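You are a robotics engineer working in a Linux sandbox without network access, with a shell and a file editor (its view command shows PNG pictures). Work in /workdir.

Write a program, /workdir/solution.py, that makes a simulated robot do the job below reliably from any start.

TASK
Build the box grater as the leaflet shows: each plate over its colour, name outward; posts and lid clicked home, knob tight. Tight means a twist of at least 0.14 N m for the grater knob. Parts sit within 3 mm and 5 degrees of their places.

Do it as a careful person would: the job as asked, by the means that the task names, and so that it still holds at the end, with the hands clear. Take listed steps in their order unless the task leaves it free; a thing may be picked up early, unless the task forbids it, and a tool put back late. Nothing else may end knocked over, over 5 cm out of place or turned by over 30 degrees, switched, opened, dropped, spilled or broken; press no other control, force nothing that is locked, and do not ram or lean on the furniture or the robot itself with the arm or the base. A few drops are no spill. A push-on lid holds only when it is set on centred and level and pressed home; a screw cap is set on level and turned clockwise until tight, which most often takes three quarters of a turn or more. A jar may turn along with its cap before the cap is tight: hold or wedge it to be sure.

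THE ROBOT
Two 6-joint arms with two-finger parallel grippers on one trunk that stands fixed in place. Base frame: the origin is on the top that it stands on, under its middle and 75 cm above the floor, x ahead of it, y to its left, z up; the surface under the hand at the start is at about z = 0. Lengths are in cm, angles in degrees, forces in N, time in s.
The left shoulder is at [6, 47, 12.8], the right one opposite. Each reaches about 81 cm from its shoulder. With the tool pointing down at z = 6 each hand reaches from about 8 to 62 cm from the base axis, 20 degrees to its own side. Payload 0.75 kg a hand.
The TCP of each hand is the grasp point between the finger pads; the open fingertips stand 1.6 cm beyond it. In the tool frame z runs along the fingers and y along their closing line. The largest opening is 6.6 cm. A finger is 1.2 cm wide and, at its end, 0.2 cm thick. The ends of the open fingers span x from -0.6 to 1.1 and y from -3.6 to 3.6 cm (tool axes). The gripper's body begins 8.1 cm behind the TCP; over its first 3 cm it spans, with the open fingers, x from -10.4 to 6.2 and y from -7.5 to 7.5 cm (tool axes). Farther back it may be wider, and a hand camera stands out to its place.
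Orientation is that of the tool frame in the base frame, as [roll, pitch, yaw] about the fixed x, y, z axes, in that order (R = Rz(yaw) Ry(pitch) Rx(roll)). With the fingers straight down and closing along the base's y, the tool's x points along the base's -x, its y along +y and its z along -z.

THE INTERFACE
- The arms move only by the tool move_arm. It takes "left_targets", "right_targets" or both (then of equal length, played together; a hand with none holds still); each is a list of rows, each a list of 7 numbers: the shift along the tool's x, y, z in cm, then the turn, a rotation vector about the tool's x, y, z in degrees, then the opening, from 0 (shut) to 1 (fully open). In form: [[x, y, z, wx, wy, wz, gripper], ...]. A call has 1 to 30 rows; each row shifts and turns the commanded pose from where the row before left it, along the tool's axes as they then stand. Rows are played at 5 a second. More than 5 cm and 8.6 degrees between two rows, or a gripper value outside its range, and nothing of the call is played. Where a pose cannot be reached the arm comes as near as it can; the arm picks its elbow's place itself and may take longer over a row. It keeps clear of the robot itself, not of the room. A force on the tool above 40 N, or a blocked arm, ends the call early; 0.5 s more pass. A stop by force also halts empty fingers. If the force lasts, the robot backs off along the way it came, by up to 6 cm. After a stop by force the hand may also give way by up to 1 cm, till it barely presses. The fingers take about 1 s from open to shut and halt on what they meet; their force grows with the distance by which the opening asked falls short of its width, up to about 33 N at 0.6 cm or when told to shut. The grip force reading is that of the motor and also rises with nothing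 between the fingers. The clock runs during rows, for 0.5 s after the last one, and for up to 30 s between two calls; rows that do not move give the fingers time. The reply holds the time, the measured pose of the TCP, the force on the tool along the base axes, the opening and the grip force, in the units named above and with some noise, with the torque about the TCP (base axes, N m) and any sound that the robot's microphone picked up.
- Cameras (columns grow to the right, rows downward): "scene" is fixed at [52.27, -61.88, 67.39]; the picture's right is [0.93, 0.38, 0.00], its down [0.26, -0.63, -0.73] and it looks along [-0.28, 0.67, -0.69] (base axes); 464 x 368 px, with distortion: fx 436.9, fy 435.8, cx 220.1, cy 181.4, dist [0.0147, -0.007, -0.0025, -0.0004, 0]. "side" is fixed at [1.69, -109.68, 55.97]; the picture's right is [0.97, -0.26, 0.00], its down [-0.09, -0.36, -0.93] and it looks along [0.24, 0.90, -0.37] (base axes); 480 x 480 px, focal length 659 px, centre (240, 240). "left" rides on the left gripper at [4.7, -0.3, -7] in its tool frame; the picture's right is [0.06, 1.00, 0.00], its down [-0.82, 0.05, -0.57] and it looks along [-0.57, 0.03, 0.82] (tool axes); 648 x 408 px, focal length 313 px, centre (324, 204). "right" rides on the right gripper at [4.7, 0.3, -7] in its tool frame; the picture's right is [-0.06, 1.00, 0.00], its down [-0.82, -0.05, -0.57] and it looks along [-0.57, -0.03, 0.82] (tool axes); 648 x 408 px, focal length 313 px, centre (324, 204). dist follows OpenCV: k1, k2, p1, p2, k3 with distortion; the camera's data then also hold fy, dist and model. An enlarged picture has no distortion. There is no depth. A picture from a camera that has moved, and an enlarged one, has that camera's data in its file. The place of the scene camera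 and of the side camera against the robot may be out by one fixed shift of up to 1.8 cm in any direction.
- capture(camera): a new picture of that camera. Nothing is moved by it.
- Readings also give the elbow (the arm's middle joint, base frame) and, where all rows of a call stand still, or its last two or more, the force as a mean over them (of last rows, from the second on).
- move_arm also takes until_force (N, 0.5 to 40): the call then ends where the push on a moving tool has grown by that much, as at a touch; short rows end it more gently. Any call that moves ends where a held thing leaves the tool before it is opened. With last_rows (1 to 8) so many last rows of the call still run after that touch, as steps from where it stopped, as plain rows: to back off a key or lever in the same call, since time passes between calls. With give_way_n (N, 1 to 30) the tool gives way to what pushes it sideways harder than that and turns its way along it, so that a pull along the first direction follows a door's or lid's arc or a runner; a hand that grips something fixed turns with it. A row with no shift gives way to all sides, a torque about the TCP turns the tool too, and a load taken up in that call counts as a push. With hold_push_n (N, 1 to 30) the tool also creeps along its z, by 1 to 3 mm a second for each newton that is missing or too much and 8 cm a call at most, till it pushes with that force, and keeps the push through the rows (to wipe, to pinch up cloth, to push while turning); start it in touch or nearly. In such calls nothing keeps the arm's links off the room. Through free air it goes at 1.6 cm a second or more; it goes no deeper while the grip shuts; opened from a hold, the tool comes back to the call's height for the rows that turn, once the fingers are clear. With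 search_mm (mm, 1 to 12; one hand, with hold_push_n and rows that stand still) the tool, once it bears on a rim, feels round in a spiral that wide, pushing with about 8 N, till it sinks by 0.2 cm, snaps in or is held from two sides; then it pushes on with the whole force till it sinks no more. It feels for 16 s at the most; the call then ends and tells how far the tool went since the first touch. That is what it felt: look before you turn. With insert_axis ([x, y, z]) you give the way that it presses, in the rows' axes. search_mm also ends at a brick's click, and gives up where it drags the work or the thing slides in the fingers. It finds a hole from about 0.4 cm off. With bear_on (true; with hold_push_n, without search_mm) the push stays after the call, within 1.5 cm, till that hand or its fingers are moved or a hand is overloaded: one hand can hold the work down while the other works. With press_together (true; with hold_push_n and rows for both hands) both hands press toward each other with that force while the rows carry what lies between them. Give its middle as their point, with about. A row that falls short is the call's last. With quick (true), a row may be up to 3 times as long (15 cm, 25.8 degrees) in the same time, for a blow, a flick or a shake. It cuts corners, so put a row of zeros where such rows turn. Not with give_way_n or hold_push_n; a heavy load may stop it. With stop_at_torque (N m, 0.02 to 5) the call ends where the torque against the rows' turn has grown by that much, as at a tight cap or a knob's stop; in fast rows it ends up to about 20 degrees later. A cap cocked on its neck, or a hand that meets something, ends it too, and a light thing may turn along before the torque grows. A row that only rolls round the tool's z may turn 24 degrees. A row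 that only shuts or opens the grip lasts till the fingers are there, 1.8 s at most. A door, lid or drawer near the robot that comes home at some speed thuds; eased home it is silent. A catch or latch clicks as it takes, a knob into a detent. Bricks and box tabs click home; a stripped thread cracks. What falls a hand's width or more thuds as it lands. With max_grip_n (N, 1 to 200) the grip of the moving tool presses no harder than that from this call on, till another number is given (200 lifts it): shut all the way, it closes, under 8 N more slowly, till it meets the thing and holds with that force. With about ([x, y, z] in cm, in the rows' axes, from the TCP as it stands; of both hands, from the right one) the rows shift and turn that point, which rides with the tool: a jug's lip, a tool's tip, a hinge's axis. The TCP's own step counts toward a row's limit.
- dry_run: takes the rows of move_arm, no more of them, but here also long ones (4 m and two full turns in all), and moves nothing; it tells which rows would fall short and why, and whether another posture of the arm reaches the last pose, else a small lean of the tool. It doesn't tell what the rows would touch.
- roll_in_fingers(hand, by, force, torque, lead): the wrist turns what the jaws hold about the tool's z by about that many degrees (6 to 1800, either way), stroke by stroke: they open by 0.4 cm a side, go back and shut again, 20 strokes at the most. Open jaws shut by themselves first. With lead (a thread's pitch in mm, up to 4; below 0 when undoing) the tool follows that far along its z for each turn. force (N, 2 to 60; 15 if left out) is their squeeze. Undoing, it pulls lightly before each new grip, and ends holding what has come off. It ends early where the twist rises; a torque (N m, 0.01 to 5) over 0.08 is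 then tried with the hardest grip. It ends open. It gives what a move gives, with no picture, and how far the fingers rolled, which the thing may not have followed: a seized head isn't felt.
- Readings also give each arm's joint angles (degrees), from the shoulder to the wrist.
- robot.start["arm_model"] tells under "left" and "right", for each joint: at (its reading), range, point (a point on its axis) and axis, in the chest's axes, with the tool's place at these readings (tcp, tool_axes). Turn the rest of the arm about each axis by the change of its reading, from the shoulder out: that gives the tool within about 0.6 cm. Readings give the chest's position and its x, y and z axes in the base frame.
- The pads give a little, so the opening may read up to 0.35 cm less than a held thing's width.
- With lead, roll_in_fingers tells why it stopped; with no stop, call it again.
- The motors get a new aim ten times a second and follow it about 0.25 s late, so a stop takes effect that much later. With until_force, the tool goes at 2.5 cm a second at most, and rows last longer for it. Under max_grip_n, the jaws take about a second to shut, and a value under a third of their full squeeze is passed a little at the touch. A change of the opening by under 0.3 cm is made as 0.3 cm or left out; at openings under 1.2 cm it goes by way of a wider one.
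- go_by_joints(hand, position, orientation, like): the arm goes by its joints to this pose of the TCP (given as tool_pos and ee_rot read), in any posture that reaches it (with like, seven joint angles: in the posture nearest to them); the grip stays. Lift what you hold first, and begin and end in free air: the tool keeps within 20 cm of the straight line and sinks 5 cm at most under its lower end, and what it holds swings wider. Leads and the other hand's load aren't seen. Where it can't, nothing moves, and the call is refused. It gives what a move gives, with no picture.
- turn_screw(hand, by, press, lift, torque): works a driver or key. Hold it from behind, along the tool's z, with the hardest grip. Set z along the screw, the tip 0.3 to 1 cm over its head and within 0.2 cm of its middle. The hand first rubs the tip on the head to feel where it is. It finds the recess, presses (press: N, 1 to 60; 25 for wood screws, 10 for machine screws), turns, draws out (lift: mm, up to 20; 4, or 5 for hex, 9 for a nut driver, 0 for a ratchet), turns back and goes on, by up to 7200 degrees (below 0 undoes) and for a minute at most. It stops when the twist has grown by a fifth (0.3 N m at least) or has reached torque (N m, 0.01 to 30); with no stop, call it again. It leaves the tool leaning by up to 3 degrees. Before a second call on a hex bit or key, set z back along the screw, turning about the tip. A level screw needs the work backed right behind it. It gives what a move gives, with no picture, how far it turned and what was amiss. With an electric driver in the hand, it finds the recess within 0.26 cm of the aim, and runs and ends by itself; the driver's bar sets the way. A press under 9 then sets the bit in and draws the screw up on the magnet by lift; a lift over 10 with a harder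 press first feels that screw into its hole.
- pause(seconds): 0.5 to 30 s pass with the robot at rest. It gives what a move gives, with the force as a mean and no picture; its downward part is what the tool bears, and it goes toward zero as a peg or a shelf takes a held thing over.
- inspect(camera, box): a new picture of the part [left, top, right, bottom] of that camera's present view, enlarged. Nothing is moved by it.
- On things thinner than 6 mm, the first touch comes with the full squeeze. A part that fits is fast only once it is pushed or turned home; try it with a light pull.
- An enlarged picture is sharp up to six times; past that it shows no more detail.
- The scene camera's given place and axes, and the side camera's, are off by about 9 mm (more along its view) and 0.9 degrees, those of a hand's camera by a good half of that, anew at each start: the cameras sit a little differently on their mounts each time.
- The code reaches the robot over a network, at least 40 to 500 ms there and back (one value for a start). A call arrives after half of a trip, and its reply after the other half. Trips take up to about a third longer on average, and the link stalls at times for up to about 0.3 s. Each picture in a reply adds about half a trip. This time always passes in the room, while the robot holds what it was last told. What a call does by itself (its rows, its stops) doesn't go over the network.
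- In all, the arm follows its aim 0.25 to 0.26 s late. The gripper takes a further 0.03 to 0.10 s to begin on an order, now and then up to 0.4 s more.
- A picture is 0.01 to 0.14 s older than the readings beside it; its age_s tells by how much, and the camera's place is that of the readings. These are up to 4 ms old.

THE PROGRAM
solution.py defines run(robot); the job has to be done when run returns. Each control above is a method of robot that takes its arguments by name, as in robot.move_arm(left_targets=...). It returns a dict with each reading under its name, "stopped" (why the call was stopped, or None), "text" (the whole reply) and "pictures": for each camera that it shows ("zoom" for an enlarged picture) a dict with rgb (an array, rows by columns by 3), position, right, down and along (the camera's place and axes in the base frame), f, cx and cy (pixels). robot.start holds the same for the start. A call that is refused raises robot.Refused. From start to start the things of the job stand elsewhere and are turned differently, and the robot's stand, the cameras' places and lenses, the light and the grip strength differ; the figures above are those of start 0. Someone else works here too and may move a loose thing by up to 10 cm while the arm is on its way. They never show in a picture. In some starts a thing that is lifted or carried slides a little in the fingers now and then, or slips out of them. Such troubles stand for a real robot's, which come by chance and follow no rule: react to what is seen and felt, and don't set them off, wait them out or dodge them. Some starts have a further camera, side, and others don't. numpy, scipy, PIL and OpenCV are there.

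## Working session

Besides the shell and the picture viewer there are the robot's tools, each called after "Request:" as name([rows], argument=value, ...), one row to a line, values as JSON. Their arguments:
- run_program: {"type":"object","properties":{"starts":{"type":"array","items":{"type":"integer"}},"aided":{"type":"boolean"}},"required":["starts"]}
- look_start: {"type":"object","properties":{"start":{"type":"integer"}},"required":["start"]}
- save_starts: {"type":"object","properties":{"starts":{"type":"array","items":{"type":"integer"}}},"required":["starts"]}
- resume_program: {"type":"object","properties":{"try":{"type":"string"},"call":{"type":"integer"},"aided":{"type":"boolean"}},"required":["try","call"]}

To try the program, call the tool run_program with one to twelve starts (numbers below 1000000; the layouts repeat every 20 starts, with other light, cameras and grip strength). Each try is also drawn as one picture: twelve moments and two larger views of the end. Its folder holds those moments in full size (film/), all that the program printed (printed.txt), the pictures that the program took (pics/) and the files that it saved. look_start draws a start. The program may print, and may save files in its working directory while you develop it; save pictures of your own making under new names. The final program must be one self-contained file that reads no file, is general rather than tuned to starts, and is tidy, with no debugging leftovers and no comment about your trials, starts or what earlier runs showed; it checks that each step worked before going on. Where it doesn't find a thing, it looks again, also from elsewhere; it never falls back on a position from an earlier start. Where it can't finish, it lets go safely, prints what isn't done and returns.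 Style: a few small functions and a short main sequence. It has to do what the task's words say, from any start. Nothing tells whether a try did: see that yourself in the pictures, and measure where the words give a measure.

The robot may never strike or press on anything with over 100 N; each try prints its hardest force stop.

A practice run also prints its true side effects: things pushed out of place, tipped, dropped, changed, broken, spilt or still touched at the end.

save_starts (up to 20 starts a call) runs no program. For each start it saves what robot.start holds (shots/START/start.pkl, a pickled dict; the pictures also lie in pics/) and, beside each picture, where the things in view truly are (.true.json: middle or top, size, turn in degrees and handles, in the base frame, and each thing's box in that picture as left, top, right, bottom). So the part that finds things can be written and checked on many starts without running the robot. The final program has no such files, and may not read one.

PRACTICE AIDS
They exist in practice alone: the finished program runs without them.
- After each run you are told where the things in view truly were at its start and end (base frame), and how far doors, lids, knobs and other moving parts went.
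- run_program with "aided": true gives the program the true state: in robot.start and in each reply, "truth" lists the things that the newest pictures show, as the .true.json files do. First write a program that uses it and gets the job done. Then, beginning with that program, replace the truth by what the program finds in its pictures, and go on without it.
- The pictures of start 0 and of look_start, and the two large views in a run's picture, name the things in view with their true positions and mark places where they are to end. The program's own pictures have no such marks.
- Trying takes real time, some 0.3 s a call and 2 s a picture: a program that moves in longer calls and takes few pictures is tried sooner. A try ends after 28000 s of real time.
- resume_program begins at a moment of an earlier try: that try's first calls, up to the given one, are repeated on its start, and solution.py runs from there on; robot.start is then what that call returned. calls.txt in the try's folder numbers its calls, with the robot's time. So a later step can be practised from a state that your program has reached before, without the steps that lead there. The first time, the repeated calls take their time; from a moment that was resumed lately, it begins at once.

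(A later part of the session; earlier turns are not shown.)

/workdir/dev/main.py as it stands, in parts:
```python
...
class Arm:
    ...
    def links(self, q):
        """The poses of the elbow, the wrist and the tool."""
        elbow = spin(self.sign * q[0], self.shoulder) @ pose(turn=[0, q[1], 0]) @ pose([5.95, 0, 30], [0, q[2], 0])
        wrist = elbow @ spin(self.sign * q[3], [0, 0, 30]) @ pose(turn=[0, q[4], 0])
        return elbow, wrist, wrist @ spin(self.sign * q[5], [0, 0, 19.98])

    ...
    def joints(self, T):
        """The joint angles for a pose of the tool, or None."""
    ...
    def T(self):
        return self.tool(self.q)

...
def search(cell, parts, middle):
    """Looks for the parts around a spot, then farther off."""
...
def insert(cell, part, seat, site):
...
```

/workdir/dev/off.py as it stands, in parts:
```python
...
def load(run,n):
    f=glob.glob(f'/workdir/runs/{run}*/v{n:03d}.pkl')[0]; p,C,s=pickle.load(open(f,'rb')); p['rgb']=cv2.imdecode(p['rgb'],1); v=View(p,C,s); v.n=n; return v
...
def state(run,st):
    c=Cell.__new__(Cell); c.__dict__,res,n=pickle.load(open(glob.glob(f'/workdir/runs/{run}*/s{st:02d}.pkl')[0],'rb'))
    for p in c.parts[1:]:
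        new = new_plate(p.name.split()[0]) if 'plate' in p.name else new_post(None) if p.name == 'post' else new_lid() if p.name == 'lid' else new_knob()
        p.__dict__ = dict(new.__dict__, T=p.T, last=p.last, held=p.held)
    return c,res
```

Request:
run_program(starts=[25,27,30,31,32,34,35,36,33,37])

```text
start 25: the program ran to its end; ended at 812 s after 391 calls; force stops 1, the hardest at 40 N; side effects: none; picture: runs/050_start25/film.png
truly, at the start (base frame, cm): grater base middle [31.0, -7.0, 1.5], turned -90.0 degrees; coarse grating plate middle [37.2, -24.6, 7.3], turned -90.0 degrees; medium grating plate middle [25.2, -24.6, 7.3], turned -90.0 degrees; fine grating plate middle [43.2, -24.6, 7.3], turned -90.0 degrees; zest grating plate middle [31.2, -24.6, 7.3], turned -90.0 degrees; grooved post middle [41.8, 21.6, 8.8], turned -88.0 degrees; grooved post middle [42.0, 16.6, 8.8], turned -88.0 degrees; grooved post middle [42.1, 11.6, 8.8], turned -88.0 degrees; grooved post middle [42.2, 6.6, 8.8], turned -88.0 degrees; grater lid middle [28.3, 19.4, 3.0], turned 126.0 degrees; grater knob middle [43.6, 34.0, 1.9], turned 34.0 degrees; grater frame board middle [33.5, 13.8, 1.4], turned -88.0 degrees; grater plate board middle [34.5, -28.6, 1.4], turned -90.0 degrees; grater leaflet middle [61.5, -1.4, 13.3], turned -90.0 degrees
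truly, at the end (base frame, cm): grater base middle [30.8, -6.9, 1.5], turned -94.0 degrees; coarse grating plate middle [26.3, -6.5, 9.5], turned -94.0 degrees; medium grating plate middle [30.6, -11.4, 9.5], turned -4.0 degrees; fine grating plate middle [35.4, -7.2, 9.5], turned 86.0 degrees; zest grating plate middle [31.2, -2.4, 9.5], turned 176.0 degrees; grooved post middle [26.0, -11.1, 9.4], turned -94.0 degrees; grooved post middle [35.0, -11.7, 9.4], turned -94.0 degrees; grooved post middle [26.7, -2.1, 9.4], turned -93.0 degrees; grooved post middle [35.6, -2.7, 9.4], turned -94.0 degrees; grater lid middle [30.8, -6.9, 18.8], turned 176.0 degrees; grater knob middle [30.8, -6.9, 21.7], turned 29.0 degrees; grater plate board middle [34.5, -28.6, 1.4], turned -90.0 degrees; grater frame board middle [33.5, 13.8, 1.4], turned -88.0 degrees; checked towel middle [64.1, 40.4, 1.9], its own corners [[60.2, 50.6, 0.1], [54.9, 41.1, 0.1], [71.9, 35.1, 1.0], [72.2, 38.5, 0.1]], 22% lying open
The grater is built.
[391 812s] END real 1171 cpu 42

start 27: the program ran to its end; ended at 916 s after 411 calls; force stops 0; side effects: none; picture: runs/050_start27/film.png
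truly, at the start (base frame, cm): grater base middle [31.0, -7.0, 1.5], turned -90.0 degrees; coarse grating plate middle [37.3, -25.6, 7.3], turned -89.0 degrees; medium grating plate middle [25.3, -25.8, 7.3], turned -89.0 degrees; fine grating plate middle [43.3, -25.4, 7.3], turned -89.0 degrees; zest grating plate middle [31.3, -25.7, 7.3], turned -89.0 degrees; grooved post middle [43.0, 22.1, 8.8], turned -90.0 degrees; grooved post middle [43.0, 17.1, 8.8], turned -90.0 degrees; grooved post middle [43.0, 12.1, 8.8], turned -90.0 degrees; grooved post middle [43.0, 7.1, 8.8], turned -90.0 degrees; grater lid middle [29.5, 10.6, 3.0], turned -90.0 degrees; grater knob middle [26.5, 30.7, 1.9], turned -87.0 degrees; grater frame board middle [34.5, 14.6, 1.4], turned -90.0 degrees; grater plate board middle [34.7, -29.6, 1.4], turned -89.0 degrees; grater leaflet middle [62.2, -16.9, 13.3], turned -87.0 degrees
truly, at the end (base frame, cm): grater base middle [31.1, -6.9, 1.5], turned -93.0 degrees; coarse grating plate middle [26.6, -6.7, 9.5], turned -93.0 degrees; medium grating plate middle [30.9, -11.4, 9.5], turned -3.0 degrees; fine grating plate middle [35.5, -7.2, 9.5], turned 87.0 degrees; zest grating plate middle [31.3, -2.4, 9.5], turned 177.0 degrees; grooved post middle [26.3, -11.1, 9.4], turned -93.0 degrees; grooved post middle [35.3, -11.6, 9.4], turned -93.0 degrees; grooved post middle [26.8, -2.1, 9.4], turned -93.0 degrees; grooved post middle [35.8, -2.6, 9.4], turned -93.0 degrees; grater lid middle [31.1, -6.9, 18.8], turned -3.0 degrees; grater knob middle [31.1, -6.9, 21.7], turned -31.0 degrees; grater plate board middle [34.7, -29.6, 1.4], turned -89.0 degrees; grater frame board middle [34.5, 14.6, 1.4], turned -90.0 degrees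; grater leaflet middle [62.2, -16.9, 13.3], turned -87.0 degrees; checked towel middle [64.1, 40.4, 1.9], its own corners [[60.2, 50.6, 0.1], [54.9, 41.1, 0.1], [71.9, 35.1, 1.0], [72.2, 38.5, 0.1]], 22% lying open
The grater is built.
[411 916s] END real 1241 cpu 42

start 30: the program ran to its end; ended at 802 s after 373 calls; force stops 0; side effects: none; picture: runs/050_start30/film.png
truly, at the start (base frame, cm): grater base middle [26.0, -12.0, 1.5], turned -90.0 degrees; coarse grating plate middle [32.5, -30.5, 7.3], turned -87.0 degrees; medium grating plate middle [20.5, -31.1, 7.3], turned -87.0 degrees; fine grating plate middle [38.5, -30.2, 7.3], turned -87.0 degrees; zest grating plate middle [26.5, -30.8, 7.3], turned -87.0 degrees; grooved post middle [36.6, 17.5, 8.8], turned -86.0 degrees; grooved post middle [36.9, 12.5, 8.8], turned -86.0 degrees; grooved post middle [37.2, 7.5, 8.8], turned -86.0 degrees; grooved post middle [37.5, 2.5, 8.8], turned -86.0 degrees; grater lid middle [16.8, 21.2, 2.7], turned -33.0 degrees; grater knob middle [28.6, 16.9, 2.7], turned 44.0 degrees; grater frame board middle [28.6, 9.5, 1.4], turned -86.0 degrees; grater leaflet middle [56.2, -10.6, 13.3], turned -92.0 degrees; grater plate board middle [30.0, -34.6, 1.4], turned -87.0 degrees; checked towel middle [59.1, 35.4, 1.9], its own corners [[55.2, 45.6, 0.1], [49.8, 36.1, 0.1], [66.9, 30.1, 1.0], [67.2, 33.5, 0.1]], 22% lying open
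truly, at the end (base frame, cm): grater base middle [25.9, -12.1, 1.5], turned -92.0 degrees; coarse grating plate middle [21.4, -11.9, 9.5], turned -93.0 degrees; medium grating plate middle [25.7, -16.6, 9.5], turned -2.0 degrees; fine grating plate middle [30.4, -12.3, 9.5], turned 88.0 degrees; zest grating plate middle [26.1, -7.6, 9.5], turned 178.0 degrees; grooved post middle [21.3, -16.4, 9.4], turned -92.0 degrees; grooved post middle [30.2, -16.8, 9.4], turned -92.0 degrees; grooved post middle [21.6, -7.4, 9.4], turned -92.0 degrees; grooved post middle [30.6, -7.8, 9.4], turned -92.0 degrees; grater lid middle [25.9, -12.1, 18.8], turned 88.0 degrees; grater knob middle [25.9, -12.1, 21.7], turned 101.0 degrees; grater plate board middle [30.0, -34.6, 1.4], turned -87.0 degrees; grater leaflet middle [56.2, -10.6, 13.3], turned -92.0 degrees; grater frame board middle [28.4, 9.5, 1.4], turned -87.0 degrees; checked towel middle [59.1, 35.4, 1.9], its own corners [[55.2, 45.6, 0.1], [49.8, 36.1, 0.1], [66.9, 30.1, 1.0], [67.2, 33.5, 0.1]], 22% lying open
The grater is built.
[373 802s] END real 1168 cpu 41

start 31: the program ran to its end; ended at 558 s after 205 calls; force stops 0; side effects: gr post1 is still touched; picture: runs/050_start31/film.png
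truly, at the start (base frame, cm): grater base middle [31.0, -12.0, 1.5], turned -90.0 degrees; coarse grating plate middle [38.7, -30.4, 7.3], turned -93.0 degrees; medium grating plate middle [26.7, -29.8, 7.3], turned -93.0 degrees; fine grating plate middle [44.7, -30.7, 7.3], turned -93.0 degrees; zest grating plate middle [32.7, -30.1, 7.3], turned -93.0 degrees; grooved post middle [44.5, 16.5, 8.8], turned -89.0 degrees; grooved post middle [44.6, 11.5, 8.8], turned -89.0 degrees; grooved post middle [44.7, 6.5, 8.8], turned -89.0 degrees; grooved post middle [44.8, 1.5, 8.8], turned -89.0 degrees; grater lid middle [23.8, 12.8, 3.0], turned 66.0 degrees; grater knob middle [37.5, 15.7, 2.7], turned 137.0 degrees; grater frame board middle [36.2, 8.8, 1.4], turned -89.0 degrees; grater plate board middle [35.7, -34.3, 1.4], turned -93.0 degrees; grater leaflet middle [61.8, -14.2, 13.3], turned -93.0 degrees
truly, at the end (base frame, cm): grater base middle [34.9, -34.4, 24.2], turned 113.0 degrees; coarse grating plate middle [38.7, -30.4, 7.3], turned -93.0 degrees; medium grating plate middle [26.7, -29.8, 7.3], turned -93.0 degrees; fine grating plate middle [44.7, -30.7, 7.3], turned -93.0 degrees; zest grating plate middle [32.7, -30.1, 7.3], turned -93.0 degrees; grooved post middle [39.7, -27.7, 30.1], turned 113.0 degrees; grooved post middle [32.0, -31.0, 33.4], turned 113.0 degrees; grooved post middle [44.7, 6.5, 8.8], turned -89.0 degrees; grooved post middle [44.8, 1.5, 8.8], turned -89.0 degrees; grater lid middle [23.8, 12.8, 3.0], turned 66.0 degrees; grater knob middle [37.5, 15.7, 2.7], turned 137.0 degrees; grater plate board middle [35.7, -34.3, 1.4], turned -93.0 degrees; grater frame board middle [36.2, 8.8, 1.4], turned -89.0 degrees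; grater leaflet middle [61.8, -14.2, 13.3], turned -93.0 degrees; checked towel middle [64.1, 35.4, 1.9], its own corners [[60.2, 45.6, 0.1], [54.9, 36.1, 0.1], [71.9, 30.1, 1.0], [72.2, 33.5, 0.1]], 22% lying open
[102 237s] TROUBLE install post Trouble('the post is not in its place')
[117 274s] TROUBLE install post Trouble('the base is not where it was')
[140 346s] TROUBLE in recover Trouble('the base is not to be found')
[161 413s] TROUBLE in recover Trouble('the base is not to be found')
[183 482s] TROUBLE in recover Trouble('the base is not to be found')
[204 550s] TROUBLE in recover Trouble('the base is not to be found')
Stopped, as the base is not to be found. Not done: post, post, post, lid, knob, blue plate, yellow plate, red plate, orange plate
[205 558s] END real 933 cpu 141

start 32: the program ran to its end; ended at 1066 s after 430 calls; force stops 0; side effects: none; picture: runs/050_start32/film.png
truly, at the start (base frame, cm): grater base middle [33.3, -6.3, 1.5], turned -89.0 degrees; coarse grating plate middle [37.6, -25.6, 7.3], turned -89.0 degrees; medium grating plate middle [25.6, -25.8, 7.3], turned -89.0 degrees; fine grating plate middle [43.6, -25.5, 7.3], turned -89.0 degrees; zest grating plate middle [31.6, -25.7, 7.3], turned -89.0 degrees; grooved post middle [43.0, 22.1, 8.8], turned -90.0 degrees; grooved post middle [43.0, 17.1, 8.8], turned -90.0 degrees; grooved post middle [43.0, 12.1, 8.8], turned -90.0 degrees; grooved post middle [43.0, 7.1, 8.8], turned -90.0 degrees; grater lid middle [32.6, 11.7, 3.0], turned 170.0 degrees; grater knob middle [31.1, 25.8, 2.7], turned -151.0 degrees; grater frame board middle [34.5, 14.6, 1.4], turned -90.0 degrees; grater plate board middle [35.0, -29.6, 1.4], turned -89.0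 degrees; grater leaflet middle [60.3, -1.5, 13.3], turned -92.0 degrees
truly, at the end (base frame, cm): grater base middle [32.4, -7.3, 1.5], turned -92.0 degrees; coarse grating plate middle [27.9, -7.2, 9.5], turned -91.0 degrees; medium grating plate middle [32.2, -11.8, 9.5], turned -2.0 degrees; fine grating plate middle [37.0, -7.4, 9.5], turned 88.0 degrees; zest grating plate middle [32.6, -2.8, 9.5], turned 178.0 degrees; grooved post middle [27.7, -11.6, 9.4], turned -93.0 degrees; grooved post middle [36.7, -12.0, 9.4], turned -92.0 degrees; grooved post middle [37.1, -3.0, 9.4], turned -92.0 degrees; grater lid middle [32.4, -7.3, 18.8], turned 178.0 degrees; grater knob middle [32.4, -7.3, 21.7], turned -94.0 degrees; grater plate board middle [35.0, -29.6, 1.4], turned -89.0 degrees; grater frame board middle [34.5, 14.6, 1.4], turned -90.0 degrees; checked towel middle [64.1, 40.4, 1.9], its own corners [[60.2, 50.6, 0.1], [54.8, 41.1, 0.1], [71.9, 35.1, 1.0], [72.2, 38.5, 0.1]], 22% lying open
[274 689s] TROUBLE install red plate Trouble('the red plate does not go in')
The grater is built.
[430 1065s] END real 1341 cpu 46

start 34: the program ran to its end; ended at 838 s after 401 calls; force stops 0; side effects: none; picture: runs/050_start34/film.png
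truly, at the start (base frame, cm): grater base middle [26.7, -11.5, 1.5], turned -86.0 degrees; coarse grating plate middle [33.5, -30.9, 7.3], turned -90.0 degrees; medium grating plate middle [21.5, -30.9, 7.3], turned -90.0 degrees; fine grating plate middle [39.5, -31.0, 7.3], turned -90.0 degrees; zest grating plate middle [27.5, -30.9, 7.3], turned -90.0 degrees; grooved post middle [39.0, 17.6, 8.8], turned -87.0 degrees; grooved post middle [39.2, 12.6, 8.8], turned -87.0 degrees; grooved post middle [39.5, 7.6, 8.8], turned -87.0 degrees; grooved post middle [39.7, 2.6, 8.8], turned -87.0 degrees; grater lid middle [21.4, 6.7, 3.0], turned -170.0 degrees; grater knob middle [30.1, 29.7, 1.9], turned -163.0 degrees; grater plate board middle [30.8, -34.9, 1.4], turned -90.0 degrees; grater frame board middle [30.8, 9.6, 1.4], turned -87.0 degrees; grater leaflet middle [57.0, -11.6, 13.3], turned -91.0 degrees; checked towel middle [59.1, 35.4, 1.9], its own corners [[55.2, 45.6, 0.1], [49.9, 36.1, 0.1], [66.9, 30.1, 1.0], [67.2, 33.5, 0.1]], 22% lying open
truly, at the end (base frame, cm): grater base middle [26.7, -11.4, 1.5], turned -91.0 degrees; coarse grating plate middle [22.1, -11.3, 9.5], turned -91.0 degrees; medium grating plate middle [26.5, -15.9, 9.5], turned -1.0 degrees; fine grating plate middle [31.2, -11.5, 9.5], turned 89.0 degrees; zest grating plate middle [26.8, -6.8, 9.5], turned 179.0 degrees; grooved post middle [22.1, -15.8, 9.4], turned -91.0 degrees; grooved post middle [31.1, -16.0, 9.4], turned -91.0 degrees; grooved post middle [22.3, -6.8, 9.4], turned -91.0 degrees; grooved post middle [31.3, -7.0, 9.4], turned -91.0 degrees; grater lid middle [26.7, -11.4, 18.8], turned -91.0 degrees; grater knob middle [26.7, -11.4, 21.7],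 turned -31.0 degrees; grater plate board middle [30.8, -34.9, 1.4], turned -90.0 degrees; grater leaflet middle [57.0, -11.6, 13.3], turned -91.0 degrees; grater frame board middle [30.8, 9.6, 1.4], turned -87.0 degrees; checked towel middle [59.1, 35.4, 1.9], its own corners [[55.2, 45.6, 0.1], [49.9, 36.1, 0.1], [66.9, 30.1, 1.0], [67.2, 33.5, 0.1]], 22% lying open
The grater is built.
[401 838s] END real 1129 cpu 41

start 35: the program ran to its end; ended at 855 s after 400 calls; force stops 0; side effects: none; picture: runs/050_start35/film.png
truly, at the start (base frame, cm): grater base middle [31.0, -7.0, 1.5], turned -90.0 degrees; coarse grating plate middle [38.3, -26.5, 7.3], turned -88.0 degrees; medium grating plate middle [26.3, -26.9, 7.3], turned -88.0 degrees; fine grating plate middle [44.3, -26.2, 7.3], turned -88.0 degrees; zest grating plate middle [32.3, -26.7, 7.3], turned -88.0 degrees; grooved post middle [43.0, 22.1, 8.8], turned -90.0 degrees; grooved post middle [43.0, 17.1, 8.8], turned -90.0 degrees; grooved post middle [43.0, 12.1, 8.8], turned -90.0 degrees; grooved post middle [43.0, 7.1, 8.8], turned -90.0 degrees; grater lid middle [29.5, 10.6, 3.0], turned -90.0 degrees; grater knob middle [28.1, 33.3, 1.9], turned 111.0 degrees; grater frame board middle [34.5, 14.6, 1.4], turned -90.0 degrees; grater plate board middle [35.7, -30.6, 1.4], turned -88.0 degrees; grater leaflet middle [62.0, -4.6, 13.3], turned -87.0 degrees
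truly, at the end (base frame, cm): grater base middle [30.7, -6.3, 1.5], turned -100.0 degrees; coarse grating plate middle [26.4, -5.6, 9.5], turned -99.0 degrees; medium grating plate middle [29.9, -10.8, 9.5], turned -9.0 degrees; fine grating plate middle [35.1, -7.1, 9.5], turned 81.0 degrees; zest grating plate middle [31.5, -1.9, 9.5], turned 171.0 degrees; grooved post middle [25.6, -10.0, 9.4], turned -100.0 degrees; grooved post middle [34.4, -11.5, 9.4], turned -100.0 degrees; grooved post middle [27.1, -1.2, 9.4], turned -99.0 degrees; grooved post middle [35.9, -2.7, 9.4], turned -99.0 degrees; grater lid middle [30.7, -6.3, 18.8], turned -9.0 degrees; grater knob middle [30.7, -6.3, 21.7], turned 161.0 degrees; grater plate board middle [35.7, -30.6, 1.4], turned -88.0 degrees; grater frame board middle [34.5, 14.6, 1.4], turned -90.0 degrees; grater leaflet middle [62.0, -4.6, 13.3], turned -87.0 degrees; checked towel middle [64.1, 40.4, 1.9], its own corners [[60.2, 50.6, 0.1], [54.9, 41.1, 0.1], [71.9, 35.1, 1.0], [72.2, 38.5, 0.1]], 22% lying open
The grater is built.
[400 855s] END real 1138 cpu 42

start 36: the program ran to its end; ended at 856 s after 379 calls; force stops 0; side effects: none; picture: runs/050_start36/film.png
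truly, at the start (base frame, cm): grater base middle [26.0, -12.0, 1.5], turned -90.0 degrees; coarse grating plate middle [33.1, -31.2, 7.3], turned -88.0 degrees; medium grating plate middle [21.1, -31.7, 7.3], turned -88.0 degrees; fine grating plate middle [39.1, -30.9, 7.3], turned -88.0 degrees; zest grating plate middle [27.1, -31.4, 7.3], turned -88.0 degrees; grooved post middle [37.3, 16.3, 8.8], turned -92.0 degrees; grooved post middle [37.2, 11.3, 8.8], turned -92.0 degrees; grooved post middle [37.0, 6.3, 8.8], turned -92.0 degrees; grooved post middle [36.8, 1.3, 8.8], turned -92.0 degrees; grater lid middle [23.4, 5.3, 3.0], turned -92.0 degrees; grater knob middle [18.9, 27.5, 1.9], turned -25.0 degrees; grater frame board middle [28.6, 9.1, 1.4], turned -92.0 degrees; grater plate board middle [30.5, -35.3, 1.4], turned -88.0 degrees; grater leaflet middle [55.1, -18.0, 13.3], turned -90.0 degrees; checked towel middle [59.1, 35.4, 1.9], its own corners [[55.2, 45.6, 0.1], [49.8, 36.1, 0.1], [66.9, 30.1, 1.0], [67.2, 33.5, 0.1]], 22% lying open
truly, at the end (base frame, cm): grater base middle [26.0, -12.0, 1.5], turned -91.0 degrees; coarse grating plate middle [21.5, -12.0, 9.5], turned -91.0 degrees; medium grating plate middle [25.9, -16.5, 9.5], turned -1.0 degrees; fine grating plate middle [30.5, -12.2, 9.5], turned 89.0 degrees; zest grating plate middle [26.2, -7.5, 9.5], turned 180.0 degrees; grooved post middle [21.4, -16.4, 9.4], turned -91.0 degrees; grooved post middle [30.4, -16.6, 9.4], turned -91.0 degrees; grooved post middle [21.6, -7.4, 9.4], turned -90.0 degrees; grooved post middle [30.6, -7.6, 9.4], turned -91.0 degrees; grater lid middle [26.0, -12.0, 18.8], turned -91.0 degrees; grater knob middle [26.0, -12.0, 21.7], turned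 54.0 degrees; grater plate board middle [30.5, -35.3, 1.4], turned -88.0 degrees; grater leaflet middle [55.1, -18.0, 13.3], turned -90.0 degrees; grater frame board middle [28.6, 9.2, 1.4], turned -92.0 degrees; checked towel middle [59.1, 35.4, 1.9], its own corners [[55.2, 45.6, 0.1], [49.8, 36.1, 0.1], [66.9, 30.1, 1.0], [67.2, 33.5, 0.1]], 22% lying open
The grater is built.
[379 856s] END real 1165 cpu 41

start 33: the program ran to its end; ended at 952 s after 441 calls; force stops 0; side effects: none; picture: runs/050_start33/film.png
truly, at the start (base frame, cm): grater base middle [26.2, -0.8, 1.5], turned -91.0 degrees; coarse grating plate middle [33.6, -20.8, 7.3], turned -91.0 degrees; medium grating plate middle [21.6, -20.6, 7.3], turned -91.0 degrees; fine grating plate middle [39.6, -20.9, 7.3], turned -91.0 degrees; zest grating plate middle [27.6, -20.7, 7.3], turned -91.0 degrees; grooved post middle [38.0, 27.1, 8.8], turned -90.0 degrees; grooved post middle [38.0, 22.1, 8.8], turned -90.0 degrees; grooved post middle [38.0, 17.1, 8.8], turned -90.0 degrees; grooved post middle [38.0, 12.1, 8.8], turned -90.0 degrees; grater lid middle [24.5, 15.6, 3.0], turned -90.0 degrees; grater knob middle [30.6, 38.8, 1.9], turned 17.0 degrees; grater frame board middle [29.5, 19.6, 1.4], turned -90.0 degrees; grater plate board middle [30.8, -24.7, 1.4], turned -91.0 degrees; grater leaflet middle [55.8, 3.0, 13.3], turned -90.0 degrees; checked towel middle [59.1, 45.4, 1.9], its own corners [[55.2, 55.6, 0.1], [49.8, 46.1, 0.1], [66.9, 40.1, 1.0], [67.2, 43.5, 0.1]], 22% lying open
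truly, at the end (base frame, cm): grater base middle [25.9, -3.3, 1.5], turned -66.0 degrees; coarse grating plate middle [21.9, -5.1, 9.5], turned -66.0 degrees; medium grating plate middle [27.8, -7.4, 9.5], turned 24.0 degrees; fine grating plate middle [30.1, -1.4, 9.5], turned 114.0 degrees; zest grating plate middle [24.1, 0.9, 9.5], turned -156.0 degrees; grooved post middle [23.7, -9.2, 9.4], turned -66.0 degrees; grooved post middle [31.9, -5.6, 9.4], turned -65.0 degrees; grooved post middle [20.0, -1.0, 9.4], turned -156.0 degrees; grooved post middle [28.2, 2.7, 9.4], turned -156.0 degrees; grater lid middle [25.9, -3.3, 18.8], turned -66.0 degrees; grater knob middle [25.9, -3.3, 21.7], turned 45.0 degrees; grater plate board middle [30.8, -24.7, 1.4], turned -91.0 degrees; grater frame board middle [29.5, 19.6, 1.4], turned -90.0 degrees; checked towel middle [59.1, 45.4, 1.9], its own corners [[55.2, 55.6, 0.1], [49.8, 46.1, 0.1], [66.9, 40.1, 1.0], [67.2, 43.5, 0.1]], 22% lying open; grater leaflet middle [55.8, 3.0, 13.3], turned -90.0 degrees
[180 418s] TROUBLE install blue plate Trouble('the blue plate is not over its place')
The grater is built.
[441 952s] END real 1254 cpu 44

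start 37: the program ran to its end; ended at 839 s after 392 calls; force stops 0; side effects: none; picture: runs/050_start37/film.png
truly, at the start (base frame, cm): grater base middle [26.0, -2.0, 1.5], turned -90.0 degrees; coarse grating plate middle [34.3, -21.0, 7.3], turned -92.0 degrees; medium grating plate middle [22.3, -20.6, 7.3], turned -92.0 degrees; fine grating plate middle [40.3, -21.3, 7.3], turned -92.0 degrees; zest grating plate middle [28.3, -20.8, 7.3], turned -92.0 degrees; grooved post middle [38.0, 27.1, 8.8], turned -90.0 degrees; grooved post middle [38.0, 22.1, 8.8], turned -90.0 degrees; grooved post middle [38.0, 17.1, 8.8], turned -90.0 degrees; grooved post middle [38.0, 12.1, 8.8], turned -90.0 degrees; grater lid middle [25.7, 19.0, 3.0], turned -14.0 degrees; grater knob middle [19.3, 36.0, 1.9], turned 111.0 degrees; grater frame board middle [29.5, 19.6, 1.4], turned -90.0 degrees; grater plate board middle [31.4, -24.9, 1.4], turned -92.0 degrees; grater leaflet middle [56.9, -1.8, 13.3], turned -90.0 degrees
truly, at the end (base frame, cm): grater base middle [24.6, -2.9, 1.5], turned -69.0 degrees; coarse grating plate middle [20.3, -4.5, 9.5], turned -69.0 degrees; medium grating plate middle [26.2, -7.1, 9.5], turned 21.0 degrees; fine grating plate middle [28.8, -1.4, 9.5], turned 111.0 degrees; zest grating plate middle [22.9, 1.2, 9.5], turned -159.0 degrees; grooved post middle [22.0, -8.7, 9.4], turned -158.0 degrees; grooved post middle [30.4, -5.5, 9.4], turned -69.0 degrees; grooved post middle [18.8, -0.3, 9.4], turned -158.0 degrees; grooved post middle [27.2, 2.9, 9.4], turned -158.0 degrees; grater lid middle [24.6, -2.9, 18.8], turned 21.0 degrees; grater knob middle [24.6, -2.9, 21.7], turned -134.0 degrees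; grater plate board middle [31.4, -24.9, 1.4], turned -92.0 degrees; grater frame board middle [29.5, 19.6, 1.4], turned -90.0 degrees; checked towel middle [59.1, 45.4, 1.9], its own corners [[55.2, 55.6, 0.1], [49.9, 46.1, 0.1], [66.9, 40.1, 1.0], [67.2, 43.5, 0.1]], 22% lying open; grater leaflet middle [56.9, -1.8, 13.3], turned -90.0 degrees
The grater is built.
[392 839s] END real 1125 cpu 42
```

```bash
cd /workdir; dev/lg 050_start31 76 120 170 | grep -v "fit measure\|fit align"; grep -h "!" runs/050*/log.txt | grep -v "\['heard: snap'\]\|torque grew" | cut -c1-260; grep -H "held" runs/050*/log.txt | python3 -c "
import sys,re,numpy as np
for l in sys.stdin:
    m=re.search(r'held \[(.*)\]',l)
    if m:
        v=np.array(m[1].split(),float)
        if np.linalg.norm(v[:3])>.75 or np.linalg.norm(v[3:])>5: print(re.sub(' +',' ',l.strip())[5:])
"
```

```text
[76 177s] fit confirm post [28] [-0.24 -0.13 -0.08 0.7 0.43 1.76] 1.0 54 at [ 27.61 -16.51 1.48]
[76 177s] STEP 5 install post
[76 177s] take post left z [ 0.03 -0.82 -0.57] x [-0.02 0.57 -0.82]
[78 183s] fit confirm post [29] [-0.15 -0.01 0.16 1.54 -0.02 -3.32] 1.0 54 at [45.21 11.89 0.96]
[81 189s] gap 1.72 grip 26.9
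[84 198s] held [ 0.12 0.01 0.08 -0.12 0.03 0.16]
[87 205s] fit watch grater [31] [-0. 0. 0.03 0.21 -0.22 -0.46] 0.95 128 at [ 32.19 -11.73 0.03]
[89 210s] fit watch grater [32] [-0.04 -0.11 -0.06 0.03 -0.12 -0.43] 1.0 68 at [ 32.16 -11.83 -0.06]
[89 210s] held [ 0.07 0.1 -0.19 -0.83 -2.01 -0.47]
[93 222s] guide -3.0 [-0.11 0.28 -0.14]
[94 224s] guide -10.0 [-0.08 0.08 0.29]
[95 225s] guide -16.0 [-0.07 -0.01 0.29]
[96 227s] guide -21.0 [-0.1 -0.12 0.25]
[97 229s] guide -25.0 [-0.07 -0.03 0.23]
[98 231s] ! ['heard: snap']
[98 231s] guide -29.0 [-0.21 0.35 -1.32]
[102 237s] fit confirm post [33] [ 0.01 -0.22 -0.33 0.02 -0.62 1.67] 0.96 55 at [ 36.55 -16.04 -0.35]
[102 237s] TROUBLE install post Trouble('the post is not in its place')
[105 248s] take post right z [-0.42 -0. -0.91] x [ 0.91 0.05 -0.42]
[108 257s] fit confirm post [34] [ 0.06 0.21 0.36 -0.71 -0.1 -0.63] 0.84 69 at [ 36.6 -15.84 0.01]
[112 264s] gap 1.76 grip 27.6
[114 267s] held [ 0.06 -0.18 -0.29 -1.28 1.06 0.46]
[117 274s] fit watch grater [36] [ 0.37 -0.25 -0.03 -0.36 -0.5 0.23] 0.54 118 at [ 32.56 -11.97 -0.03]
[117 274s] TROUBLE install post Trouble('the base is not where it was')
[95 206s]    ! ['heard: snap', 'stopped in row 5 (left hand): the force on the tool passed its limit at 40 N (the readings are from after the stop); the commanded pose is now the measured one']
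[37 83s]    ! ['the left upper arm leant on something, up to 30 N']
[39 86s]    ! ['the left upper arm leant on something, up to 35 N', 'stopped in row 8 (left hand): the arm was blocked; the commanded pose is now the measured one']
050_start25/log.txt:[214 449s] held [ 0.49 0.22 0.7 0.57 -0.29 0.27]
050_start33/log.txt:[174 400s] held [ 0.61 0.11 1.1 0.62 -6.82 -0.3 ]
050_start33/log.txt:[179 414s] held [ 0.12 -0.08 -0.57 -0.56 5.61 -0.77]
050_start33/log.txt:[182 420s] held [0.1 0.07 0.75 0.85 1.49 0.84]
```

```bash
cd /workdir; grep -l "leant" runs/050*/log.txt; r=$(grep -l "leant" runs/050*/log.txt | head -1 | cut -d/ -f2); dev/lg $r 28 46 200; python3 - $r <<'E'
import sys; run=sys.argv[1]; sys.path.insert(0,'dev')
from off import *
cell,res=state(run,2); L=cell.left
for n in range(14,21):
    v=load(run,n); T=v.C@inv(L.mount); q=L.joints(T)
    if q is not None: print(n,T[:3,3],T[:3,2],q,'elbow',L.links(q)[0][:3,3],'wrist',L.links(q)[1][:3,3])
E
ls runs/$r/film
```

```text
runs/050_start34/log.txt
[28 59s] find base 12 [ 27.73 -11.43 0. ] (array([ 26.14, -12.12, -0.1 , -0.44, -0.03, 2.82]), np.float32(0.78)) 0.7
[28 59s] fit calibrate base [12] [ 0. 0.01 0.01 0.01 -0.01 0. ] 1.0 94 at [ 26.15 -12.12 -0.09]
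[30 63s] find base 13 [ 27.73 -11.43 0. ] (array([ 26.31, -11.91, -0.61, 0.34, 0.5 , 2.47]), np.float32(0.71)) 0.7
[30 63s] fit calibrate base [13] [-0. -0. -0. -0.01 0. 0. ] 1.0 88 at [ 26.31 -11.91 -0.61]
[30 63s] cal [ 26.94 -11.34 3.56 0.11 -0.27 -0.1 -1.15 0.11 0.89 0.19 -0.29 -0.57 -0.42 -0.42 -0.32 -1.23 -0.21 -0.01 2.46 0.02 0.52 -0.03 0.1 -0.05 -0.14 0.31 0.23] [1.18 1.72 1.07 1.15 1.55 0.88 2.8
[30 63s] STEP 2 survey 
[32 68s] find post rack 14 [28.94 10.66 0. ] (array([39.5 , 10.06, 0.09, -0.45, -0.47, 2.67]), np.float32(0.98)) 2.1
[34 74s] find post rack 15 [39.43 10.13 9.09] (array([39.63, 10.18, 0.13, -0.21, -0.28, 2.57]), np.float32(0.86)) 1.0
[34 74s] fit confirm rack [15] [-0. 0. 0. 0. 0. 0.] 0.98 316 at [39.63 10.18 0.13]
[34 74s] find lid 14 [28.94 10.66 0. ] (array([21.53, 6.67, 0.9 , 0.51, -0.31, 9.89]), np.float32(0.93)) 0.9
[36 79s] find lid 16 [21.52 6.66 1.6 ] (array([21.59, 6.83, 0.81, 0.1 , -0.07, 9.78]), np.float32(0.96)) 0.4
[36 79s] fit confirm lid [16] [ 0. -0.01 -0.01 -0.03 0.01 -0.05] 0.94 94 at [21.59 6.83 0.81]
[37 83s] ! ['the left upper arm leant on something, up to 30 N']
[38 83s] find knob 17 [28.94 22.66 0. ] (array([ 30.11, 29.72, 4.06, 179.09, -0.01, 2.15]), np.float32(0.9)) 0.7
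[39 86s] ! ['the left upper arm leant on something, up to 35 N', 'stopped in row 8 (left hand): the arm was blocked; the commanded pose is now the measured one']
[43 92s] find blue plate 18 [ 28.94 -29.34 0. ] (array([ 39.55, -30.86, 0.76, -1.14, 1.14, 177.7 ]), np.float32(0.91)) 0.9
[45 96s] find blue plate 19 [ 39.47 -30.77 7.24] (array([ 40.11, -30.81, 0.97, -5.17, -0.1 , 179.61]), np.float32(1.0)) 0.4
[45 96s] name 1.0 [np.float32(0.2), np.float32(0.6)]
[45 96s] fit confirm plate [19] [-0.01 -0.01 -0.01 -0.06 -0.02 0.01] 1.0 50 at [ 40.11 -30.8 0.96]
[45 96s] find yellow plate 18 [ 28.94 -29.34 0. ] (array([ 28.81, -30.27, 0.7 , 9.38, 2.48, -178.54]), np.float32(0.51)) 0.9
00_0s.png
01_27s.png
02_68s.png
03_92s.png
04_138s.png
05_183s.png
06_265s.png
07_336s.png
08_468s.png
09_583s.png
10_768s.png
11_838s.pngTraceback (most recent call last):
  File "<stdin>", line 3, in <module>
  File "/workdir/dev/off.py", line 26, in state
    c=Cell.__new__(Cell); c.__dict__,res,n=pickle.load(open(glob.glob(f'/workdir/runs/{run}*/s{st:02d}.pkl')[0],'rb'))
                                                            ~~~~~~~~~~~~~~~~~~~~~~~~~~~~~~~~~~~~~~~~~~~~~~~~^^^
IndexError: list index out of range
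```

```bash
cd /workdir; wc -l src/*.py; cat src/a_geometry.py src/b_parts.py
```

```text
  131 src/a_geometry.py
  136 src/b_parts.py
  160 src/c_vision.py
  299 src/d_arms.py
  127 src/e_find.py
  420 src/f_job.py
 1273 total
"""Builds the box grater in the leaflet's order: posts, plates, lid, knob.

The hand cameras find each part by matching a model of its edges. One hand carries the part
while the other looks at it over its place; it is then eased in, pressed home and checked.
Lengths are in cm, angles in degrees, forces in N; poses are 4 x 4 matrices.
"""
import re
from collections import namedtuple
from contextlib import suppress
from itertools import product, takewhile

import cv2
import numpy as np
from numpy.linalg import inv, norm
from scipy.optimize import least_squares
from scipy.spatial import ConvexHull
from scipy.spatial.transform import Rotation


class Trouble(Exception):
    """A step did not go as meant."""


# ---------------------------------------------------------------- geometry

ZERO = np.zeros(3)
DOWN = np.array([0, 0, -1.0])


def rot(turn):
    return cv2.Rodrigues(np.radians(np.asarray(turn, float)))[0]


def pose(shift=ZERO, turn=ZERO):
    T = np.eye(4)
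    T[:3, :3], T[:3, 3] = rot(turn), shift
    return T


def unpose(T):
    """The shift and the rotation vector of a pose, as six numbers."""
    return np.concatenate([T[:3, 3], np.degrees(cv2.Rodrigues(T[:3, :3])[0][:, 0])])


def spin(angle, shift=ZERO):
    return pose(shift, [0, 0, angle])


def lift(T, height):
    return pose([0, 0, height]) @ T


def back(T, distance):
    return T @ pose([0, 0, -distance])


def flat(T):
    """The pose set level on the table."""
    return spin(np.degrees(np.arctan2(T[1, 0] - T[0, 1], T[0, 0] + T[1, 1])), [*T[:2, 3], 0])


def hand(point, azimuth, tilt):
    """A tool pose at a point: fingers down, the hand leaning by tilt toward its camera's azimuth."""
    return spin(azimuth, point) @ pose(turn=[0, tilt, 0]) @ np.diag([1, -1, -1, 1])


def apply(T, points):
    return np.asarray(points, float) @ T[:3, :3].T + T[:3, 3]


def lattice(xs, ys, zs):
    return np.array(list(product(xs, ys, zs)), float)


def between(A, B, n):
    step = unpose(inv(A) @ B)
    return [A @ pose(step[:3] * f, step[3:] * f) for f in np.arange(1, n + 1) / n]


def doubt(spread, at=np.eye(4)):
    """The covariance of a small motion with these spreads along and about the axes of a frame."""
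    R = at[:3, :3]
    A = np.block([[R, np.radians(np.cross(at[:3, 3], R.T).T)], [0 * R, R]])
    return A @ np.diag(np.square(spread)) @ A.T


# A solid is convex: an array of planes, all of them negative inside it.

def block(hx, hy, z0, z1, x=0, y=0):
    return np.array([[1, 0, 0, -x - hx], [-1, 0, 0, x - hx], [0, 1, 0, -y - hy],
                     [0, -1, 0, y - hy], [0, 0, 1, -z1], [0, 0, -1, z0]], float)


def drum(radius, z0, z1):
    sides = [[np.cos(a), np.sin(a), 0, -.96 * radius] for a in np.arange(12) * np.pi / 6]
    return np.array(sides + [[0, 0, 1, -z1], [0, 0, -1, z0]])


def hull(points):
    return np.unique(ConvexHull(points).equations.round(6), axis=0)


def placed(solids, T):
    return [planes @ inv(T) for planes in solids]


def hidden(points, eye, solids, grow=-.01):
    """Which points a solid hides from the eye."""
    out = np.zeros(len(points), bool)
    for planes in solids:
        slope = (eye - points) @ planes[:, :3].T + 1e-9
        cut = (grow - points @ planes[:, :3].T - planes[:, 3]) / slope
        out |= np.where(slope < 0, cut, 0).max(1).clip(0) < np.where(slope > 0, cut, 1).min(1).clip(None, 1)
    return out


def room(balls, solids):
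    """The least distance of balls (x, y, z, radius) from solids."""
    planes, starts = np.concatenate(solids), np.cumsum([0] + [len(s) for s in solids[:-1]])
    return (np.maximum.reduceat(balls[:, :3] @ planes[:, :3].T + planes[:, 3], starts, 1) - balls[:, 3:]).min()


def apart(a, b):
    """The least distance between two sets of balls."""
    return (norm(a[:, None, :3] - b[:, :3], axis=2) - a[:, None, 3] - b[:, 3]).min()


def moved(balls, T):
    return np.column_stack([apply(T, balls[:, :3]), balls[:, 3]])


# ---------------------------------------------------------------- the parts

def loop(points):
    return list(zip(points, np.roll(points, -1, 0)))


def rect(hx, hy, z, x=0, y=0):
    return loop([(x - hx, y - hy, z), (x + hx, y - hy, z), (x + hx, y + hy, z), (x - hx, y + hy, z)])


def ring(radius, z, n=16):
    return loop([apply(spin(360 * k / n), [1.013 * radius, 0, z]) for k in range(n)])


def uprights(edges, z):
    return [(a, (a[0], a[1], z)) for a, _ in edges]


def fourfold(edges):
    return [apply(spin(90 * k), edge) for k in range(4) for edge in edges]


class Shape:
    """Edges to look for, solids that hide them, round stretches on the z axis, and solids to keep clear of."""

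    def __init__(self, edges, solids, bulk, drums=(), piece=2.0):
        cuts = [np.linspace(a, b, int(np.ceil(norm(b - a) / piece)) + 1) for a, b in np.array(edges, float)]
        self.edges = np.array([pair for cut in cuts for pair in zip(cut, cut[1:])])
        self.solids, self.bulk, self.drums = solids + [drum(*d) for d in drums], bulk, drums

    def outline(self, eye):
        """The edges, with the flanks that the round stretches show to the eye."""
        far, azimuth = np.hypot(*eye[:2]), np.degrees(np.arctan2(eye[1], eye[0]))
        flanks = [apply(spin(azimuth + side * np.degrees(np.arccos(r / far))), [(r, 0, z), (r, 0, (z0 + z1) / 2)])
                  for r, z0, z1 in self.drums if r < far for side in (-1, 1) for z in (z0, z1)]
        return np.array([*self.edges, *flanks])

    def plus(self, other, T):
        """This shape with another one standing on it."""
        drums = [*self.drums, *[(r, z0 + T[2, 3], z1 + T[2, 3]) for r, z0, z1 in other.drums]]
        return Shape([*self.edges, *apply(T, other.edges)], self.solids + placed(other.solids, T),
                     self.bulk + placed(other.bulk, T), drums)


RIB = [(.9, -.3, 16), (.5, -.3, 16), (.5, .3, 16), (.9, .3, 16), (.9, .9, 16), (.3, .9, 16)]
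BASE = Shape(rect(6.6, 6.6, 2.95) + rect(3.02, 3.02, 2.95)
             + fourfold(rect(.94, .94, 2.95, 4.5, 4.5) + [rect(.65, 2.8, 3.02, 5.96)[k] for k in (0, 2, 3)]
                        + [((6.6, y, 2.9), (6.6, y, .4)) for y in (-2.8, 2.8, 6.58)]),
             [block(6.58, 6.58, 0, 2.95)], [block(6.6, 6.6, 0, 3)])
POST = Shape(fourfold([((.88, .88, 0), (.88, .88, 16)), ((.88, -.88, .04), (.88, .88, .04)), *zip(RIB, RIB[1:])]
                      + [((.9, y, 1.6), (.9, y, 16)) for y in (-.3, .3)] + [((.88, -.88, 1.58), (.88, .88, 1.58))]),
             [block(.5, .5, 0, 16), block(.87, .87, .05, 1.6)]
             + [block(.28, .28, 0, 16, x, y) for x, y in product((-.59, .59), repeat=2)],
             [block(.9, .9, 0, 16)], piece=1.6)
PLATE = Shape(rect(.57, 3.22, 12.97) + uprights(rect(.57, 3.22, 12.97), 10.85) + rect(.58, 3.22, 10.83)[1::2]
              + rect(.18, 3.93, .02) + uprights(rect(.18, 3.93, .02), 12.9)
              + rect(.18, .33, 12.95, 0, -3.6) + rect(.18, .33, 12.95, 0, 3.6),
              [block(.56, 3.2, 10.85, 12.95), block(.17, 3.92, .03, 12.9)], [block(.6, 3.95, 0, 13)], piece=1.6)
LID = Shape(rect(5.77, 5.77, 1.28) + rect(5.79, 5.79, .02) + uprights(rect(5.78, 5.78, 1.28), 0)
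            + ring(1.3, 1.32) + ring(1.3, 2.97) + ring(1.17, 3.1) + ring(.34, 4.3, 8),
            [block(5.75, 5.75, .03, 1.26)], [block(5.8, 5.8, 0, 1.3), block(1.3, 1.3, 1.3, 4.3)],
            [(1.3, 1.3, 2.95), (.4, 3.1, 4.25)])
KNOB = Shape(ring(.55, 0, 8) + ring(1.3, .02) + ring(1.3, 1.25) + ring(2.35, 1.9) + ring(2.35, 3.35) + ring(1.85, 3.8),
             [drum(1.85, 2, 3.78)], [block(2.4, 2.4, 0, 3.8)], [(1.3, .03, 1.25), (2.35, 1.93, 3.33)])
POST_SLOTS = [pose([0, y, .8]) for y in (7.5, 2.5, -2.5, -7.5)]
POST_RACK = Shape(rect(2, 10, 2.8), [block(1.95, 9.95, 0, 2.75)], [])
for slot in POST_SLOTS:
    POST_RACK = POST_RACK.plus(POST, slot)

SIDES = ['blue', 'yellow', 'red', 'orange']     # the base's colours, anticlockwise from its x axis
Grasp = namedtuple('Grasp', 'T width')


class Part:
    """A thing to find and handle. T is its pose, or None while that is unknown; held, its pose in the hand.

    marks: points on it with their colour; rests: ways in which it may stand; turns: its symmetries;
    grasps: holds that can put it in place; spares: holds that can only pass it on; body: points that fill it.
    """

    def __init__(self, name, shape, marks, rests, turns=(0,), grasps=(), spares=(), body=(ZERO,), girth=1.4):
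        self.name, self.shape, self.marks, self.rests = name, shape, marks, rests
        self.turns, self.grasps, self.spares = [spin(a) for a in turns], list(grasps), list(spares)
        self.balls = np.column_stack([body, np.full(len(body), girth)])
        self.middle, self.T, self.last, self.held = np.mean(body, 0), None, None, None


def grasps(height, width, azimuths, tilts):
    return [Grasp(hand([0, 0, height], a, t), width) for t in tilts for a in azimuths]


def turned(T, azimuths):
    return [spin(a) @ T for a in azimuths]


def new_base():
    marks = [(apply(spin(90 * k), lattice([5.6, 6.3], [-2, 0, 2], [3])), colour) for k, colour in enumerate(SIDES)]
    marks.append((np.concatenate([apply(spin(90 * k), lattice([4.2], [-3.3, -2, 0, 2], [3])) for k in range(4)]), 'dark'))
    walls = [Grasp(spin(90 * k) @ hand([4.8, 0, 3], a, 0), 3.6) for k in range(4) for a in (90, 270)]
    return Part('base', BASE, marks, turned(pose(), range(0, 360, 6)), grasps=walls,
                body=lattice([-6, 6], [-6, 6], [0, 3]))


def new_post_rack():
    return Part('post rack', POST_RACK, [(lattice([-1.5, 1.5], [-9, -5, 0, 5, 9], [2.8]), 'grey')],
                turned(pose(), range(-30, 31, 3)), body=lattice([0], [-8, 8], [2, 16]))


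def new_post(T):
    post = Part('post', POST, [], turned(pose([0, 0, .8]), range(0, 90, 10)), range(0, 360, 90),
                grasps(5.5, 1.8, range(0, 360, 90), (55, 50, 60)) + grasps(8.5, 1.8, range(0, 360, 90), (40, 25)),
                body=lattice([0], [0], range(1, 16, 2)))
    post.T = T
    return post


def new_plate(colour):
    marks = [(np.vstack([lattice([0], [-2, 0, 2], [12.8]), lattice([0], [-3.5, 3.5], [5, 7, 9, 11])]), colour)]
    return Part(colour + ' plate', PLATE, marks, turned(pose([0, 0, .8]), range(150, 211, 5)),
                grasps=grasps(12, 1.2, (270, 90), (10, 15, 20, 25, 30, 0)),
                body=lattice([0], [-2.8, 0, 2.8], [1, 3.7, 6.5, 9.2, 12]))


def new_lid():
    spots = [-4.8, -1.6, 1.6, 4.8]
    return Part('lid', LID, [(lattice(spots, spots, [1.3]), 'dark')], turned(pose([0, 0, .6]), range(0, 90, 4)),
                range(0, 360, 90), grasps(3.05, 2.6, range(0, 360, 15), (45, 35, 25)), body=lattice(spots, spots, [.7]))


def new_knob():
    return Part('knob', KNOB, [(lattice([-1.3, 0, 1.3], [-1.3, 0, 1.3], [2.6]), 'green')],
                [pose([0, 0, .4]), pose([0, 0, 4.2], [180, 0, 0])], range(0, 360, 20),
                grasps(3, 4.7, range(0, 360, 30), (45, 30, 0)), grasps(1.9, 4.7, range(0, 360, 30), (180, 160, 140)),
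                body=lattice([0], [0], [1.5, 2.3]), girth=2.4)
```

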